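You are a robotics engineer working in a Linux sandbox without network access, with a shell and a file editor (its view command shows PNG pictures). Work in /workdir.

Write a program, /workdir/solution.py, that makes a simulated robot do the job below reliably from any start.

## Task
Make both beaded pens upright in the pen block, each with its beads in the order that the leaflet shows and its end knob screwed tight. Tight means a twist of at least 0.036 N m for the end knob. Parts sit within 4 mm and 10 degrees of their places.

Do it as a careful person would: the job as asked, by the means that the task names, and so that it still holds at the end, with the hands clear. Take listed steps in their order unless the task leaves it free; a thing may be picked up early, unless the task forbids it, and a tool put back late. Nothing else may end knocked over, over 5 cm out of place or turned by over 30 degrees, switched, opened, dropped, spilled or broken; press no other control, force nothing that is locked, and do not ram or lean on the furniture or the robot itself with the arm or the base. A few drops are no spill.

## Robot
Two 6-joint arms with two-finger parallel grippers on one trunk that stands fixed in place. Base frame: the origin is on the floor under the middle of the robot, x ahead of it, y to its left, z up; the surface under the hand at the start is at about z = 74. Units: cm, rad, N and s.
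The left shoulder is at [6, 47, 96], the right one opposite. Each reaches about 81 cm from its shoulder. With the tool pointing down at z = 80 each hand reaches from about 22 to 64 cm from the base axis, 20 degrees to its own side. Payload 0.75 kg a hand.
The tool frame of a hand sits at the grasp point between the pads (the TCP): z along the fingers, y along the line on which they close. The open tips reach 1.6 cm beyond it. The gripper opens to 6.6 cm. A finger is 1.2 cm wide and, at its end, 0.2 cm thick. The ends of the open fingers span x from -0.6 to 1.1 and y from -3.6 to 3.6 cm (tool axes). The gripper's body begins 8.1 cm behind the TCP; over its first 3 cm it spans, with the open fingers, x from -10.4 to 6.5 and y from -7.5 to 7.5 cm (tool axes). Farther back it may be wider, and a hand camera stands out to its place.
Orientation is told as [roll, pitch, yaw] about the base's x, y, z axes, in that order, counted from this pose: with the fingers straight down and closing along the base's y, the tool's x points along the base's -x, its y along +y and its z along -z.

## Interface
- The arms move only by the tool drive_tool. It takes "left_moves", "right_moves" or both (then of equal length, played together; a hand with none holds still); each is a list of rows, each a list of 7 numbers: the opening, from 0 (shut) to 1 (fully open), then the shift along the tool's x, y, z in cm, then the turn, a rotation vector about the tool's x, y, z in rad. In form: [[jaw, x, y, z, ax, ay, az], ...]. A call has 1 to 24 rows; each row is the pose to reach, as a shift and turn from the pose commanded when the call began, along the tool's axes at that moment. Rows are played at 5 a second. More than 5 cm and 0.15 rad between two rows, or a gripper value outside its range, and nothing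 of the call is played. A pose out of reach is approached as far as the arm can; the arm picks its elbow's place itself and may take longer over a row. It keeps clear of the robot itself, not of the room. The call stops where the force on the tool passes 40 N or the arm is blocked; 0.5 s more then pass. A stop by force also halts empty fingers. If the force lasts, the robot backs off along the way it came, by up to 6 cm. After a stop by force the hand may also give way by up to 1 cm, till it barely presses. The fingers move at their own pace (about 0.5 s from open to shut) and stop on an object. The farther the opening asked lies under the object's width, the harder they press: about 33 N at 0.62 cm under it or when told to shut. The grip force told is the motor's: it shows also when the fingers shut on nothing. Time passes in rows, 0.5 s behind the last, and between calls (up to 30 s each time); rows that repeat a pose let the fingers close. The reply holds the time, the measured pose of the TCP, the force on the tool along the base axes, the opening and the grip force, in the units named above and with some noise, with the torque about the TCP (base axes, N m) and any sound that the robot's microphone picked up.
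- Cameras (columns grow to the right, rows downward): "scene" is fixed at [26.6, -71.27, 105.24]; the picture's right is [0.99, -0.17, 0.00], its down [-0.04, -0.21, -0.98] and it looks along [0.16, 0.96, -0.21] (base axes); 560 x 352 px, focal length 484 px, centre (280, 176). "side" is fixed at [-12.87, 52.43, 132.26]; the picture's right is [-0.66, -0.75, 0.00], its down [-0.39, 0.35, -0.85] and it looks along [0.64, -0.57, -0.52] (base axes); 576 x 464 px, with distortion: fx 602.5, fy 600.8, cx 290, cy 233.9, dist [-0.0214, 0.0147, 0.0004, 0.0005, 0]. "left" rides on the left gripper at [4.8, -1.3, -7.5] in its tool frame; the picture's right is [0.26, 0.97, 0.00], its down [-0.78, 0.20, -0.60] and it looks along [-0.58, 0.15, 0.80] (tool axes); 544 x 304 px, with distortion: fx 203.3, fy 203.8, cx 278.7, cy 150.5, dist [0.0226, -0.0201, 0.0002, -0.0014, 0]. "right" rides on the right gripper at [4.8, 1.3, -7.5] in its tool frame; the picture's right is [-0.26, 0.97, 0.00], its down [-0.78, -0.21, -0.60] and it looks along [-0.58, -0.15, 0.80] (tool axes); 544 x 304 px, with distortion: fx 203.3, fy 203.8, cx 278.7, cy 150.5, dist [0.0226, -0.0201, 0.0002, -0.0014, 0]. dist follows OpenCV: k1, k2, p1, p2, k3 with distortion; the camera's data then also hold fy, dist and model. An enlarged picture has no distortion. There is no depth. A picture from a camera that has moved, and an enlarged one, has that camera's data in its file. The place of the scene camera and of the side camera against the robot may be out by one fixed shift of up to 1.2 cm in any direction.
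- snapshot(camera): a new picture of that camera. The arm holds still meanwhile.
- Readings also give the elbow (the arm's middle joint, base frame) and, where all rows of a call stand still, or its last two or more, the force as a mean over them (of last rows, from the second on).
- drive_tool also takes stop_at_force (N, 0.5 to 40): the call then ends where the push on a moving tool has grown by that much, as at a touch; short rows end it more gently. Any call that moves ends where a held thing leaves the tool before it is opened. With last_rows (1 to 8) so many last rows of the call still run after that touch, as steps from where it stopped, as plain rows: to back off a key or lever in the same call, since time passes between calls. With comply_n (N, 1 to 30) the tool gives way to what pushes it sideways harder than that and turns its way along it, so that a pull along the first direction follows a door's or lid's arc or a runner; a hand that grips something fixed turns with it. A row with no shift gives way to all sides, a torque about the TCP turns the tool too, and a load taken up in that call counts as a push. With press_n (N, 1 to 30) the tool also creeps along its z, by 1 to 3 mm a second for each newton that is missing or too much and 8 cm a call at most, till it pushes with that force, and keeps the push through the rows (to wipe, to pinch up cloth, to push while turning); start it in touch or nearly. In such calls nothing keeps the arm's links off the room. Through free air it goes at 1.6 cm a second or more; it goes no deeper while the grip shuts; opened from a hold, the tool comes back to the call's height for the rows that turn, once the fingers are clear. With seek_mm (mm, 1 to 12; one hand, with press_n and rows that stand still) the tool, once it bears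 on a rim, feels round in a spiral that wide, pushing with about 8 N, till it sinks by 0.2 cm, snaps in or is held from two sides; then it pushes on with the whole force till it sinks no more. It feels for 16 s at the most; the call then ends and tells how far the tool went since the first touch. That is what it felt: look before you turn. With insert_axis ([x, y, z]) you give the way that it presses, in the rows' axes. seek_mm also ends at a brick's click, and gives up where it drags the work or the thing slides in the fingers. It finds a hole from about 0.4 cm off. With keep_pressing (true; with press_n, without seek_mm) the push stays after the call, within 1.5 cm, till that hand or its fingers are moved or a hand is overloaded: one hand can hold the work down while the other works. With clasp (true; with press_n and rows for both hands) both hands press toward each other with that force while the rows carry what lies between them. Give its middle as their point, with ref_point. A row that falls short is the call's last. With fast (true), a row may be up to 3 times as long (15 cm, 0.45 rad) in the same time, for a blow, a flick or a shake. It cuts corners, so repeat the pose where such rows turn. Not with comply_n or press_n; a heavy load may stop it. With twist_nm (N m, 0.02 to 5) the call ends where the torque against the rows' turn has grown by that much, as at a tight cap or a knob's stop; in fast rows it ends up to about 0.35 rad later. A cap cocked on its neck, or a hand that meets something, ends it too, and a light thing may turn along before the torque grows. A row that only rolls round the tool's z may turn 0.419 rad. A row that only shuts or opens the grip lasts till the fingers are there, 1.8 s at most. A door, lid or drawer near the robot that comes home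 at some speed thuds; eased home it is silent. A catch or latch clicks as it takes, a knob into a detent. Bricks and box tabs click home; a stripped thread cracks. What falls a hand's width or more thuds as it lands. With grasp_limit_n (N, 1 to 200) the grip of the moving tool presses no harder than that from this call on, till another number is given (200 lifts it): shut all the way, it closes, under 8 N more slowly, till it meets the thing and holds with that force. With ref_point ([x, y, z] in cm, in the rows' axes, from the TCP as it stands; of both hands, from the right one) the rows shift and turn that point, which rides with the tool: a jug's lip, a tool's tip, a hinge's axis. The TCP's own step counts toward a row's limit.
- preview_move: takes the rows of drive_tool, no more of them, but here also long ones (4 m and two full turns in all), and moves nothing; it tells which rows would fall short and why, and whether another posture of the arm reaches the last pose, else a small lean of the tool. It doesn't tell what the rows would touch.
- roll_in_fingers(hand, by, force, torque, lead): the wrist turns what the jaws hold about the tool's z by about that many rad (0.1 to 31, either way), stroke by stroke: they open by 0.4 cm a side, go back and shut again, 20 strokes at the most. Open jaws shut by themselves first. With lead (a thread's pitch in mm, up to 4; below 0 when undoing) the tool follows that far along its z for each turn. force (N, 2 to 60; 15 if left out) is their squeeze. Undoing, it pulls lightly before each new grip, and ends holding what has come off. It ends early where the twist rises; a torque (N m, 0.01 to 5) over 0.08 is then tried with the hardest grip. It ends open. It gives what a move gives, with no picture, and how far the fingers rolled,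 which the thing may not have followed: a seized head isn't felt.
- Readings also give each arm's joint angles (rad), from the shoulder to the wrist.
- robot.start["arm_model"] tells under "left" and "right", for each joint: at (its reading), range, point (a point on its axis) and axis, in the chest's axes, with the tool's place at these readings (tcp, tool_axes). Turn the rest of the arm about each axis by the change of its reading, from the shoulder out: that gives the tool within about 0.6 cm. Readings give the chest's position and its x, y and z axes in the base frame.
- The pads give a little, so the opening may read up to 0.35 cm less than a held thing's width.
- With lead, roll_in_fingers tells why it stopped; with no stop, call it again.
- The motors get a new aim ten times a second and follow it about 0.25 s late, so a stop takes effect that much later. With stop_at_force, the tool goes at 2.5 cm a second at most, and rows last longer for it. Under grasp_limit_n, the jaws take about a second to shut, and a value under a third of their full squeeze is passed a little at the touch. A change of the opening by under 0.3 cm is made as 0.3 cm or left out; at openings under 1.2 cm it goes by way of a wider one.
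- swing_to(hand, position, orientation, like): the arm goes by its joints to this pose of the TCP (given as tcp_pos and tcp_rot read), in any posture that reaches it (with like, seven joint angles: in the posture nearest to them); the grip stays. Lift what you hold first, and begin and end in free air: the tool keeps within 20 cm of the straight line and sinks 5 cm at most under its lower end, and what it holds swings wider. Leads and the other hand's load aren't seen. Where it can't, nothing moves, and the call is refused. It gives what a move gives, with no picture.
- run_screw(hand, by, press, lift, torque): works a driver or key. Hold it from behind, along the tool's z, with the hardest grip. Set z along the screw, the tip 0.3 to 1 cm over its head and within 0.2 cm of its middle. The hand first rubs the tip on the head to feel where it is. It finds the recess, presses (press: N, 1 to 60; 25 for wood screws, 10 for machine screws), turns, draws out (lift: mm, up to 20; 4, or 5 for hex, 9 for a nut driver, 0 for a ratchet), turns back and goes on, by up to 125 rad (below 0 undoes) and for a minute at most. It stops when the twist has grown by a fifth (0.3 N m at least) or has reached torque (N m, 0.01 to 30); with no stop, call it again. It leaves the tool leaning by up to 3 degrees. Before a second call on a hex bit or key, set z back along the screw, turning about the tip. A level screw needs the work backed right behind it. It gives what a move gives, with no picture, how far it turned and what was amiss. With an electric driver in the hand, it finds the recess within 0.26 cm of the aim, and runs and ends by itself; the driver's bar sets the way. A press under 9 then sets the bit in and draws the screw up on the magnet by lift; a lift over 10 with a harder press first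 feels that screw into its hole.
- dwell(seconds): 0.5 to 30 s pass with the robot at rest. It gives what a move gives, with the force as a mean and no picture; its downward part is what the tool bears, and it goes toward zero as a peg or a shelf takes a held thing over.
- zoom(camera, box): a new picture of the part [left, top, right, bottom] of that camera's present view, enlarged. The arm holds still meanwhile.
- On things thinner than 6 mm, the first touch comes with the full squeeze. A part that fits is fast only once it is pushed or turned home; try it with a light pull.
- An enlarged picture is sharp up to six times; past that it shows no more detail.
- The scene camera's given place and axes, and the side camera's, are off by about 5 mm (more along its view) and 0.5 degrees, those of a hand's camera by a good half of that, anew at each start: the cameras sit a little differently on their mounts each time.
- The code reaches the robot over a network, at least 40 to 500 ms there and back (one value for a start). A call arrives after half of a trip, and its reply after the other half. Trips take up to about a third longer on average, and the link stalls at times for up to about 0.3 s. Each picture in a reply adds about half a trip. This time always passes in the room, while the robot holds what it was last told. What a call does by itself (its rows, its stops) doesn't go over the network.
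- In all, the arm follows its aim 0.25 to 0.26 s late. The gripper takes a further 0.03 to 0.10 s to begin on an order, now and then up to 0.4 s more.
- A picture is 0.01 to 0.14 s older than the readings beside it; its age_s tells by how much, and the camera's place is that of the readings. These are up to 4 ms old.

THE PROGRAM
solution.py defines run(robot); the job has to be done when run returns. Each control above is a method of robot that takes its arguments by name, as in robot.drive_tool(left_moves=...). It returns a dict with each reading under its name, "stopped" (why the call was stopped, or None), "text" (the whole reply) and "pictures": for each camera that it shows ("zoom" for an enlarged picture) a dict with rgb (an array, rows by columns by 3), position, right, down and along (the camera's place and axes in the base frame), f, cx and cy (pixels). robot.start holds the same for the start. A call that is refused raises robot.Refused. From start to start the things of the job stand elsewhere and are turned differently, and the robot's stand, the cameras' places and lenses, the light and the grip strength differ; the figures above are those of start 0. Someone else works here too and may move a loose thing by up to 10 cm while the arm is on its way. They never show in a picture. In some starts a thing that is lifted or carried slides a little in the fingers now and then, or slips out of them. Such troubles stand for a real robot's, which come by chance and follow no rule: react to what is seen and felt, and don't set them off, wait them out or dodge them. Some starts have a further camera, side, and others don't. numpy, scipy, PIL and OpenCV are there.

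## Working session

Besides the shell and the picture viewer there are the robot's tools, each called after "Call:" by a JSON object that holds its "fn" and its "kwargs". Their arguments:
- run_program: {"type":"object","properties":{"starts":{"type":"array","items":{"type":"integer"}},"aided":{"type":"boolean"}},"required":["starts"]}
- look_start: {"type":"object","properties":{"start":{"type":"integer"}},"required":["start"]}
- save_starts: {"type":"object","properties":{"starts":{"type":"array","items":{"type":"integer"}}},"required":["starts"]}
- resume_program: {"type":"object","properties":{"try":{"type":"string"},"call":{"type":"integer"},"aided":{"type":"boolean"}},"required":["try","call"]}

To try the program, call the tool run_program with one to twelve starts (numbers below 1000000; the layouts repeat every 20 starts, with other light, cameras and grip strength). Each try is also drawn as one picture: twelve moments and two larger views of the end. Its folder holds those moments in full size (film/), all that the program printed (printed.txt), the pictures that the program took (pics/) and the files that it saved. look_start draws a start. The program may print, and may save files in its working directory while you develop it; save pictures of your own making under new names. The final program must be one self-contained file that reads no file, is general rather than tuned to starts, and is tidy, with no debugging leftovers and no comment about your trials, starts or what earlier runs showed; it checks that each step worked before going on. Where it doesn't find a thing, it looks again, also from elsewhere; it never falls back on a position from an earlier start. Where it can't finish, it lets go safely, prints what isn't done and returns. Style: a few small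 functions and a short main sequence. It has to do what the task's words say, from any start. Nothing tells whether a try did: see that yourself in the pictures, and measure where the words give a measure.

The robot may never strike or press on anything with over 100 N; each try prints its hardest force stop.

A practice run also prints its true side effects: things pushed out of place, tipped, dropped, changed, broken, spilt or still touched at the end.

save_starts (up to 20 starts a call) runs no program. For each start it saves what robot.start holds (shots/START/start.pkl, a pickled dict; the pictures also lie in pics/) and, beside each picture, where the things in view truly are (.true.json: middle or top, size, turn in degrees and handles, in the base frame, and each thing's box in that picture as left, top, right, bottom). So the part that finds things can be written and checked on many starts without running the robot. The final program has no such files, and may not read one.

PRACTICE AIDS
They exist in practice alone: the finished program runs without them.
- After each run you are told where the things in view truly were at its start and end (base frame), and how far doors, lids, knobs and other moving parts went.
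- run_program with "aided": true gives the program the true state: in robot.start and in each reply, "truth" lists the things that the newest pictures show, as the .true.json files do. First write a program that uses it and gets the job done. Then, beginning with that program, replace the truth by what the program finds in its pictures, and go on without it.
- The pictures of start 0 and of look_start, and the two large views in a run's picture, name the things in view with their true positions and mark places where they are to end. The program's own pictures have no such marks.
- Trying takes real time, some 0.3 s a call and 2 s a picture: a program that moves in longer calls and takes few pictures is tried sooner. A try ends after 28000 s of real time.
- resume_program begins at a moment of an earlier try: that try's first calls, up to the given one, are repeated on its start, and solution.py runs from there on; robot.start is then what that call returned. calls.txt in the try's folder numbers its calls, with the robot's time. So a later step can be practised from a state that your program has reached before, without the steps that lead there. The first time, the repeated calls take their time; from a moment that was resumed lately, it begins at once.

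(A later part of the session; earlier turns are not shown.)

```bash
cd /workdir; wc -l dev/*.py; cat dev/core.py
```

```text
    12 dev/_e.py
    13 dev/_v.py
   707 dev/act.py
    33 dev/an1.py
    18 dev/an10.py
    18 dev/an11.py
    16 dev/an12.py
    10 dev/an13.py
    30 dev/an2.py
     9 dev/an3.py
    14 dev/an4.py
     9 dev/an5.py
     8 dev/an6.py
    13 dev/an7.py
    15 dev/an8.py
    18 dev/an9.py
    17 dev/b.py
   471 dev/core.py
   363 dev/core_old.py
    36 dev/dry.py
    20 dev/e1.py
    20 dev/e10.py
    19 dev/e11.py
    21 dev/e12.py
    23 dev/e13.py
     7 dev/e14.py
    16 dev/e2.py
    20 dev/e3.py
    30 dev/e4.py
    35 dev/e5.py
    31 dev/e6.py
    29 dev/e7.py
    13 dev/e8.py
    45 dev/e9.py
     9 dev/ed.py
    51 dev/fit.py
    45 dev/har.py
    21 dev/k.py
    25 dev/lib0.py
   139 dev/log.py
   130 dev/map.py
    27 dev/off.py
     4 dev/outs.py
   352 dev/plan.py
   132 dev/sfm.py
    13 dev/shape.py
    12 dev/sheet.py
    19 dev/t2.py
    20 dev/t3.py
     2 dev/t4.py
    19 dev/t_cal.py
    11 dev/tiles.py
   142 dev/vis.py
    60 dev/x1.py
    21 dev/x_fric.py
    28 dev/x_noise.py
    17 dev/x_prev.py
    38 dev/x_servo.py
    20 dev/x_trace.py
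  3516 total
"""Builds two beaded pens upright in the pen block."""
import contextlib
import itertools

import cv2
import numpy as np
from numpy.linalg import norm
from scipy.spatial.transform import Rotation

UP = np.array([0.0, 0.0, 1.0])


class Trouble(Exception):
    """A step did not work."""


class Stopped(Trouble):
    """The robot ended a move early."""


# ---------------------------------------------------------------- geometry

def unit(v):
    return v / norm(v, axis=-1, keepdims=True)


def turn(vector):
    return Rotation.from_rotvec(vector).as_matrix()


def turn_of(matrix):
    return Rotation.from_matrix(matrix).as_rotvec()


def about(axis, angle):
    """The turn about x, y or z (0, 1, 2) by one angle or by many."""
    i, j = (axis + 1) % 3, (axis + 2) % 3
    c, s, m = np.cos(angle), np.sin(angle), np.zeros(np.shape(angle) + (3, 3))
    m[..., axis, axis], m[..., i, i], m[..., j, j], m[..., j, i], m[..., i, j] = 1, c, c, s, -s
    return m


def righting(direction):
    """The least turn that makes a direction point up."""
    axis = np.cross(direction, UP) + [1e-9, 0, 0]
    return turn(unit(axis) * np.arccos(np.clip(direction[..., 2:], -1, 1)))


def bearing(v):
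    return np.arctan2(v[..., 1], v[..., 0])


def wrap(a):
    return (a + np.pi) % (2 * np.pi) - np.pi


def lattice(*axes):
    """All combinations of some values, one to a row."""
    return np.stack(np.meshgrid(*axes, indexing='ij'), -1).reshape(-1, len(axes))


def attitude(heading, lean):
    """Tool axes with the fingers leaning from straight down toward a heading."""
    return about(2, heading) @ about(1, np.pi - lean)


def crossing(origins, rays):
    """The point nearest to some rays."""
    across = np.eye(3) - rays[:, :, None] * rays[:, None, :]
    return np.linalg.solve(across.sum(0) + 1e-9 * np.eye(3), np.einsum('nij,nj->i', across, origins))


# ---------------------------------------------------------------- one arm

class Arm:
    """An arm that is steered by the true pose of its tool.

    Its errors are 6 joint offsets, the base's tilt (2) and shift (3), the camera's turn (3) and
    shift (3) on its mount, and the sag of three joints under gravity.
    """
    ERROR_SIZE = np.array([.015, .01, .01, .05, .05, .05] + [.005] * 2 + [.3] * 3
                          + [.004] * 3 + [.3] * 3 + [.002] * 3)
    PLAY = np.array([.0025, .014, .005, .003, .003, .002])     # half of each joint's dead band, rad

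    def __init__(self, robot, name, pair):
        self.robot, self.name, self.pair, self.side = robot, name, pair, 1 if name == 'left' else -1
        model = robot.start['arm_model'][name]
        self.signs = np.array([-self.side, 1, 1, -self.side, 1, -self.side])
        points, chest = np.array(model['point']), np.array(robot.start['chest position'])
        self.shoulder = points[1] + chest
        self.links = norm(np.diff([points[1], points[3], points[5], model['tcp']], axis=0), axis=1)
        upper = points[3] - points[1]
        self.crank = np.arctan2(norm(upper[:2]), upper[2]) - model['at'][1]
        self.limits = np.delete(model['range'], 2, 0)
        self.errors = np.zeros(len(self.ERROR_SIZE))
        self.q = np.delete(model['at'], 2) * self.signs
        self.aim = self.q.copy()
        self.sag = np.zeros(6)
        self.opening = 6.6
        self.reply = robot.start
        self.held, self.hold = None, None       # the thing in the hand; its centre and axes in the tool's frame
        place, axes = self.read_pose(self.q)
        self.picture = robot.start['pictures'][name]
        self.mount = np.array([4.82, -1.275 * self.side, -7.46]), axes.T @ camera_axes(self.picture)
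        self.camera_shift = self.picture['position'] - place - axes @ self.mount[0]

    def elbow(self, q):
        return self.shoulder + self.links[0] * (about(2, q[..., 0]) @ about(1, q[..., 1] + self.crank))[..., 2]

    def read_pose(self, q):
        """The tool's place and axes as the robot reads them at joint angles q."""
        fore = about(2, q[..., 0]) @ about(1, q[..., 1] + q[..., 2])
        axes = fore @ about(2, q[..., 3]) @ about(1, q[..., 4]) @ about(2, q[..., 5])
        return self.elbow(q) + self.links[1] * fore[..., 2] + self.links[2] * axes[..., 2], axes

    def read_joints(self, place, axes):
        """The inverse of read_pose, with a straight elbow where the arm is too short."""
        upper, fore, hand = self.links
        wrist = place - hand * axes[..., 2] - self.shoulder
        far = np.clip(norm(wrist, axis=-1), 15, upper + fore - 1e-6)
        bend = np.arccos((far ** 2 - upper ** 2 - fore ** 2) / (2 * upper * fore))
        pitch = np.arccos(unit(wrist)[..., 2]) - np.arcsin(fore * np.sin(bend) / far)
        rest = about(1, -pitch - bend) @ about(2, -bearing(wrist)) @ axes
        return np.stack([bearing(wrist), pitch - self.crank, bend + self.crank, bearing(rest[..., 2]),
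                         np.arccos(np.clip(rest[..., 2, 2], -1, 1)), np.arctan2(rest[..., 2, 1], -rest[..., 2, 0])], -1)

    def offsets(self, q, errors):
        fore, roll, bend = q[..., 1] + q[..., 2], q[..., 3], q[..., 4]
        tool = np.sin(fore) * np.cos(bend) + np.cos(fore) * np.sin(bend) * np.cos(roll)
        wrist = np.cos(fore) * np.sin(bend) + np.sin(fore) * np.cos(bend) * np.cos(roll)
        loads = np.stack([np.sin(q[..., 1] + self.crank) + .6 * np.sin(fore) + .15 * tool, np.sin(fore) + .25 * tool, wrist], -1)
        return errors[:6] + (loads * errors[17:]) @ np.eye(6)[[1, 2, 4]]

    def pose(self, q=None, errors=None):
        """The tool's true place and axes."""
        q, errors = self.q if q is None else q, self.errors if errors is None else errors
        place, axes = self.read_pose(q + self.offsets(q, errors))
        tilt = about(0, errors[6]) @ about(1, errors[7])
        return self.shoulder + errors[8:11] + (place - self.shoulder) @ tilt.T, tilt @ axes

    def camera_pose(self, q, errors=None):
        errors = self.errors if errors is None else errors
        place, axes = self.pose(q, errors)
        return place + axes @ (self.mount[0] + errors[14:17]), axes @ turn(errors[11:14]) @ self.mount[1]

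    def joints_for(self, place, axes):
        """The joint readings at which the tool truly has a pose, or many; NaN where there are none."""
        tilt = about(0, self.errors[6]) @ about(1, self.errors[7])
        true = self.read_joints(self.shoulder + (place - self.shoulder - self.errors[8:11]) @ tilt, tilt.T @ axes)
        q = wrap(true - self.offsets(true, self.errors))
        good = (self.leeway(q) > .03) & (np.minimum(q, true)[..., 2] > self.crank + .15) & (np.minimum(q, true)[..., 4] > .12)
        return np.where(good[..., None], q, np.nan)

    def reach(self, place, axes):
        q = self.joints_for(place, axes)
        if np.isnan(q).any():
            raise Trouble(f'the {self.name} arm cannot reach {place.round(1)}')
        return q

    def leeway(self, q):
        return np.minimum(q - self.limits[:, 0], self.limits[:, 1] - q).min(-1)

    def strain(self, q):
        """How awkward postures are: near a joint's end, or with the elbow or the wrist nearly straight."""
        return .02 / self.leeway(q) ** 2 + .1 / (q[..., 2] - self.crank) ** 2 + .1 / q[..., 4] ** 2

    def note(self, reply):
        """Takes the joint angles from a reply, refined by the finer reading of the tool's place."""
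        self.reply = reply
        q = np.delete(reply[self.name + '_joint angles'], 2) * self.signs
        place = self.read_pose(q)[0]
        slope = (self.read_pose(q + 1e-4 * np.eye(6))[0] - place).T / 1e-4
        miss = reply[self.name + '_tcp_pos'] - place
        self.q = q + slope.T @ np.linalg.solve(slope @ slope.T + 100 * np.eye(3), miss)

    @property
    def width(self):
        return self.reply[self.name + '_width']

    @property
    def shut(self):
        return self.width < .6

    def play(self, aims, **options):
        """Sends joint aims as rows, in as many calls as it takes."""
        aims = list(aims)
        while aims:
            place, axes = self.read_pose(self.aim)
            rows = []
            while aims and len(rows) < 24 and not (rows and norm(rows[-1][4:]) > 2.7):
                aim = aims.pop(0)
                goal, goal_axes = self.read_pose(aim)
                row = self.opening / 6.6, *axes.T @ (goal - place), *turn_of(axes.T @ goal_axes)
                rows.append([round(float(v), 5) for v in row])
            try:
                reply = self.robot.drive_tool(**{self.name + '_moves': rows}, **options)
            except self.robot.Refused as refusal:
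                raise Trouble(f'the {self.name} arm refused a move: {refusal}') from refusal
            for arm in self.pair:
                arm.note(reply)
            self.aim = self.q.copy() if reply['stopped'] else aim
            if reply['stopped']:
                raise Stopped(f'the {self.name} arm stopped: {reply["stopped"]}')

    def steps(self, start, end, pace):
        """Joint aims from start to end, at most pace cm apart at the tool."""
        places, axes = self.read_pose(np.linspace(start, end, 9))
        shift = norm(np.diff(places, axis=0), axis=1).max()
        angle = norm(turn_of(axes[:-1].transpose(0, 2, 1) @ axes[1:]), axis=1).max()
        count = max(8 * shift / pace, 8 * angle / .13, np.abs(end - start).max() / .2, 1)
        return list(np.linspace(start, end, int(np.ceil(count)) + 1)[1:])

    def follow(self, path, rest=1, pace=4.0, touching=False, **options):
        """Moves through a list of joint readings, leading the joints by their friction and their sag."""
        aims, before = [self.aim], self.q
        for last, q in zip([self.q, *path], path):
            aims += self.steps(aims[-1], q - self.sag + self.PLAY * np.clip((q - last) / .0018, -1, 1) ** 3, pace)
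        self.play(aims[1:] + aims[-1:] * rest, **options)
        if not touching:
            self.learn_sag(before if len(path) < 2 else path[-2], .5)

    def learn_sag(self, before, gain):
        """Corrects the joints' sag by where a move from some readings has brought them to rest."""
        lag, moved = self.q - self.aim, self.q - before
        stuck = np.clip(self.sag, lag - self.PLAY, lag + self.PLAY)
        self.sag = np.where(np.abs(moved) > .0015, self.sag + gain * (lag + np.sign(moved) * self.PLAY - self.sag), stuck)

    def line(self, start, end, spacing=1.0):
        """The joint readings along a straight line between two poses."""
        swing = turn_of(start[1].T @ end[1])
        count = int(max(norm(end[0] - start[0]) / spacing, norm(swing) / .08)) + 1
        t = np.arange(1, count + 1)[:, None] / count
        return self.joints_for(start[0] + t * (end[0] - start[0]), start[1] @ turn(t * swing))

    def glide(self, place, axes=None, pace=1.0, **options):
        """Moves the tool along a straight line, by pace cm a row."""
        start = self.pose()
        path = self.line(start, (place, start[1] if axes is None else axes), pace)
        if not np.abs(np.diff([self.q, *path], axis=0)).max() < .7:
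            raise Trouble(f'the {self.name} arm cannot reach {place.round(1)}')
        self.follow(path, **options)

    def miss(self, point, goal):
        """The way from a point of the tool to a goal."""
        place, axes = self.pose()
        return goal - place - axes @ point

    def nudge(self, point, goal):
        """Brings a point of the tool to a near goal, allowing for the joints' dead bands.

        The commanded pose is shifted and not turned, which the joints follow most smoothly.
        """
        (place, axes), before = self.read_pose(self.aim), self.q
        across = np.linspace(-.6, .6, 25)
        ways = lattice(across, across, [-1.2, -.8, -.4, -.2, 0, .2, .4, .8, 1.2])
        aims = self.read_joints(place + self.miss(point, goal) + ways, axes)
        doubt = np.random.default_rng(0).standard_normal((3, 1, 6)) * .2 * self.PLAY
        middle = aims + self.sag + np.vstack([doubt, -doubt])
        places, tools = self.pose(np.clip(self.q, middle - self.PLAY, middle + self.PLAY))
        cost = (((places + tools @ point - goal) * [1, 1, .3]) ** 2).sum(2).mean(0) + .003 * (ways ** 2).sum(1)
        self.play([aims[cost.argmin()]] * 2)
        self.learn_sag(before, .7)

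    def bearing_down(self):
        """The force with which the tool rests on something, from the shoulder's torque less its friction."""
        place, axes = self.pose()
        lever = (place - self.links[2] * axes[:, 2] - self.shoulder) / 100
        torque = np.cross(lever, self.reply[self.name + '_ft_force']) + self.reply[self.name + '_moment']
        return (-torque @ about(2, self.q[0])[:, 1] - 1.8) / norm((place - self.shoulder)[:2] / 100)

    def sink(self, point, goal, below=0.0, force=3.5, slack=.08):
        """Lowers a point of the tool in short steps to a goal and on below it; tells whether it met no force.

        Just over the goal it lingers while it is off to the side by more than the slack.
        """
        sag, patience = self.sag, 5
        for _ in range(30):
            miss = self.miss(point, goal)
            if miss[2] > below - .12:
                return True
            if self.bearing_down() > force:
                break
            step = np.clip(.5 * abs(miss[2]), .22, .55)
            if -.5 < miss[2] < -.08 and norm(miss[:2]) > slack and patience:
                step, patience = .03, patience - 1
            self.nudge(point, goal - min(miss[2] + step, below) * UP)
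        self.sag = sag
        return False

    def grip(self, opening, force=200):
        self.opening = opening
        self.play([self.aim], grasp_limit_n=force)

    def roll(self, angle, pace=.4, **options):
        """Turns the last joint alone to some reading; tells whether a rising twist ended that early."""
        angles = np.linspace(self.aim[5], angle, int(abs(angle - self.aim[5]) / pace) + 2)
        try:
            self.play([np.append(self.aim[:5], a) for a in angles[1:]], **options)
        except Stopped:
            if 'torque grew' not in self.reply['stopped']:
                raise
            return True
        return False

    def take(self, thing, centre, axes, q=None):
        """Notes that the hand holds a thing, and where that is."""
        place, tool = self.pose(q)
        self.held, self.hold = thing, (tool.T @ (centre - place), tool.T @ axes)

    def carried(self, q=None):
        """The centre and the axes of the thing in the hand."""
        place, axes = self.pose(q)
        return place + axes @ self.hold[0], axes @ self.hold[1]

    def release(self, opening):
        self.held.centre, self.held.axes = self.carried()
        self.held = None
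        self.grip(opening)

    def look(self, point=None, radius=None):
        """A picture from the hand's camera: all of it, or enlarged on a ball around a point."""
        if point is None:
            picture = self.robot.snapshot(camera=self.name)['pictures'][self.name]
        else:
            whole = View(self, self.picture, self.q)
            height, width = whole.rgb.shape[:2]
            ball = whole.project(point + radius * np.vstack([whole.axes.T[:2], -whole.axes.T[:2]]))
            half = max(np.ptp(ball[:, 1]), np.ptp(ball[:, 0]) * height / width, height / 6) / 2
            half = np.array([width / height, 1]) * min(half, height / 2.2)
            middle = np.clip(ball.mean(0), half, [width, height] - half)
            box = [int(round(v)) for v in (*middle - half, *middle + half)]
            picture = self.robot.zoom(camera=self.name, box=box)['pictures']['zoom']
        axes = camera_axes(picture) @ self.mount[1].T
        q = self.read_joints(picture['position'] - self.camera_shift - axes @ self.mount[0], axes)
        return View(self, picture, q if np.abs(q - self.q).max() < .05 else self.q)


# ---------------------------------------------------------------- pictures

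def camera_axes(picture):
    u, _, v = np.linalg.svd(np.array([picture['right'], picture['down'], picture['along']]).T)
    return u @ v


class View:
    """A picture from a hand's camera, with the camera's true place and axes."""

    def __init__(self, arm, picture, q):
        self.arm, self.q, self.rgb, self.width = arm, q, picture['rgb'], arm.width
        self.f = picture['f']
        self.matrix = np.array([[self.f, 0, picture['cx'] - .5], [0, picture.get('fy', self.f), picture['cy'] - .5], [0, 0, 1]])
        self.dist = np.array(picture.get('dist', np.zeros(5)), float)
        self.cache = {}
        self.update()

    def update(self):
        self.place, self.axes = self.arm.camera_pose(self.q)

    def project(self, points):
        local = (np.reshape(points, (-1, 3)) - self.place) @ self.axes
        flat = local[:, :2] / np.maximum(local[:, 2:], 1e-3)
        r2 = np.minimum((flat ** 2).sum(1, keepdims=True), 3.0)
        k1, k2, p1, p2 = self.dist[:4]
        bent = flat * (1 + k1 * r2 + k2 * r2 ** 2 + 2 * np.clip(flat, -2, 2) @ [[p2], [p1]]) + r2 * [p2, p1]
        return bent * np.diag(self.matrix)[:2] + self.matrix[:2, 2]

    def flat(self, pixels):
        return cv2.undistortPoints(np.reshape(pixels, (-1, 1, 2)).astype(float), self.matrix, self.dist)[:, 0]

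    def rays(self, pixels):
        flat = self.flat(pixels)
        return unit(np.c_[flat, np.ones(len(flat))] @ self.axes.T)

    def at_height(self, pixels, z):
        rays = self.rays(pixels)
        return self.place + rays * ((z - self.place[2]) / rays[:, 2:])

    def layers(self, colour, step):
        """Log brightness of red, green and blue, and likeness to a colour, blurred to suit a step."""
        key = colour, round(2 * np.log2(step))
        if key not in self.cache:
            like = likeness(self.rgb, colour) if colour in COLOURS else np.zeros(self.rgb.shape[:2], np.float32)
            stack = np.dstack([np.log(self.rgb.astype(np.float32) + 10), like])
            self.cache[key] = cv2.GaussianBlur(stack, (0, 0), .55 * 2 ** (key[1] / 2))
        return self.cache[key]


# ---------------------------------------------------------------- calibration

def landmarks(view):
    """SIFT points of a picture, away from the black fingers."""
    bright = cv2.morphologyEx((view.rgb.max(2) > 75).astype(np.uint8), cv2.MORPH_CLOSE, np.ones((9, 9)))
    sift = cv2.SIFT_create(1200, contrastThreshold=.02, enable_precise_upscale=True)
    points, marks = sift.detectAndCompute(cv2.cvtColor(view.rgb, cv2.COLOR_RGB2GRAY), cv2.erode(bright, np.ones((7, 7))))
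    return view.flat([p.pt for p in points]), np.sqrt(marks / marks.sum(1, keepdims=True))


def matches(a, b):
    likeness = a @ b.T
    best = likeness.argmax(1)
    gaps = np.sqrt(2.00001 - 2 * np.partition(likeness, -2, axis=1)[:, -2:])
    good = np.flatnonzero((likeness.argmax(0)[best] == np.arange(len(a))) & (gaps[:, 1] < .75 * gaps[:, 0]))
    return good, best[good]


def tracks(views, flats, pairs, slack):
    """Chains the matches that agree with the cameras' poses; gives 3D points and their sightings."""
    rays = [unit(np.c_[f, np.ones(len(f))] @ v.axes.T) for v, f in zip(views, flats)]
    groups = {}
    for (i, j), (a, b) in pairs.items():
        good = np.abs(np.cross(rays[i][a], rays[j][b]) @ unit(views[i].place - views[j].place)) < slack
        for m, n in zip(a[good], b[good]):
            one, two = groups.get((i, m), {i: m}), groups.get((j, n), {j: n})
            if one is not two and not one.keys() & two.keys():
                one.update(two)
                groups.update({key: one for key in one.items()})
    points, sightings = [], []
    for group in {id(g): g for g in groups.values() if len(g) > 2}.values():
        origins, seen = np.array([views[i].place for i in group]), np.array([rays[i][m] for i, m in group.items()])
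        point = crossing(origins, seen)
        if np.median(norm(unit(point - origins) - seen, axis=1)) < slack and 8 < norm(point - origins, axis=1).min() < 120:
            sightings += [(i, len(points), *flats[i][m]) for i, m in group.items()]
            points.append(point)
    return np.array(points), np.array(sightings)


def adjust(arms, views, points, sightings, scales):
    """Bundle adjustment of the arms' errors and the points; gives the misses in pixels."""
    which, point = sightings[:, :2].T.astype(int)
    size, f = len(Arm.ERROR_SIZE), views[0].f
    prior = np.tile(Arm.ERROR_SIZE, len(arms)) ** -2.0
    for scale in scales:
        slopes = np.zeros((len(views), 6, size * len(arms)))
        for view, slope in zip(views, slopes):
            for k in range(size):
                place, axes = view.arm.camera_pose(view.q, view.arm.errors + 1e-5 * np.eye(size)[k])
                spin = axes @ view.axes.T
                slope[:, arms.index(view.arm) * size + k] = np.r_[spin[2, 1], spin[0, 2], spin[1, 0], place - view.place] / 1e-5
        axes, offset = np.array([v.axes for v in views])[which], points[point] - np.array([v.place for v in views])[which]
        local = np.einsum('nji,nj->ni', axes, offset)
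        depth = np.maximum(local[:, 2:], 1)
        miss = (local[:, :2] / depth - sightings[:, 2:]) * f
        weight = 2 / np.sqrt(1 + (miss ** 2).sum(1, keepdims=True) / scale ** 2)
        by_point = (axes[:, :, :2] - axes[:, :, 2:] * (local[:, :2] / depth)[:, None]).transpose(0, 2, 1) * (f * weight / depth)[..., None]
        by_error = np.concatenate([np.cross(by_point, offset[:, None]), -by_point], 2) @ slopes[which]
        own, mixed, pull = np.zeros((len(points), 3, 3)) + 1e-3 * np.eye(3), np.zeros((len(points), 3, len(prior))), np.zeros((len(points), 3))
        np.add.at(own, point, by_point.transpose(0, 2, 1) @ by_point)
        np.add.at(mixed, point, by_point.transpose(0, 2, 1) @ by_error)
        np.add.at(pull, point, np.einsum('nij,ni->nj', by_point, miss * weight))
        own = np.linalg.inv(own)
        flat, shared = by_error.reshape(-1, len(prior)), (own @ mixed).reshape(-1, len(prior))
        step = -np.linalg.solve(flat.T @ flat + np.diag(prior) - mixed.reshape(-1, len(prior)).T @ shared,
                                flat.T @ (miss * weight).ravel() + prior * np.concatenate([a.errors for a in arms]) - shared.T @ pull.ravel())
        points -= np.einsum('nij,nj->ni', own, pull + mixed @ step)
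        for arm, change in zip(arms, step.reshape(len(arms), -1)):
            arm.errors = arm.errors + change
        for view in views:
            view.update()
    return norm(miss, axis=1)


def calibrate(arms, views):
    """Finds the arms' errors from pictures of the same things taken in many postures."""
    flats, marks = zip(*map(landmarks, views))
    pairs = {(i, j): matches(marks[i], marks[j]) for i, j in itertools.combinations(range(len(views)), 2)}
    for slack, scales in ((.1, np.geomspace(10, 1, 8)), (.012, np.geomspace(2, .5, 5)), (.005, [.5] * 4)):
        points, sightings = tracks(views, flats, pairs, slack)
        misses = adjust(arms, views, points, sightings, scales)
    if len(points) < 100 or np.median(misses) > 1:
        raise Trouble('the pictures do not agree on where the hands are')
    return points
```

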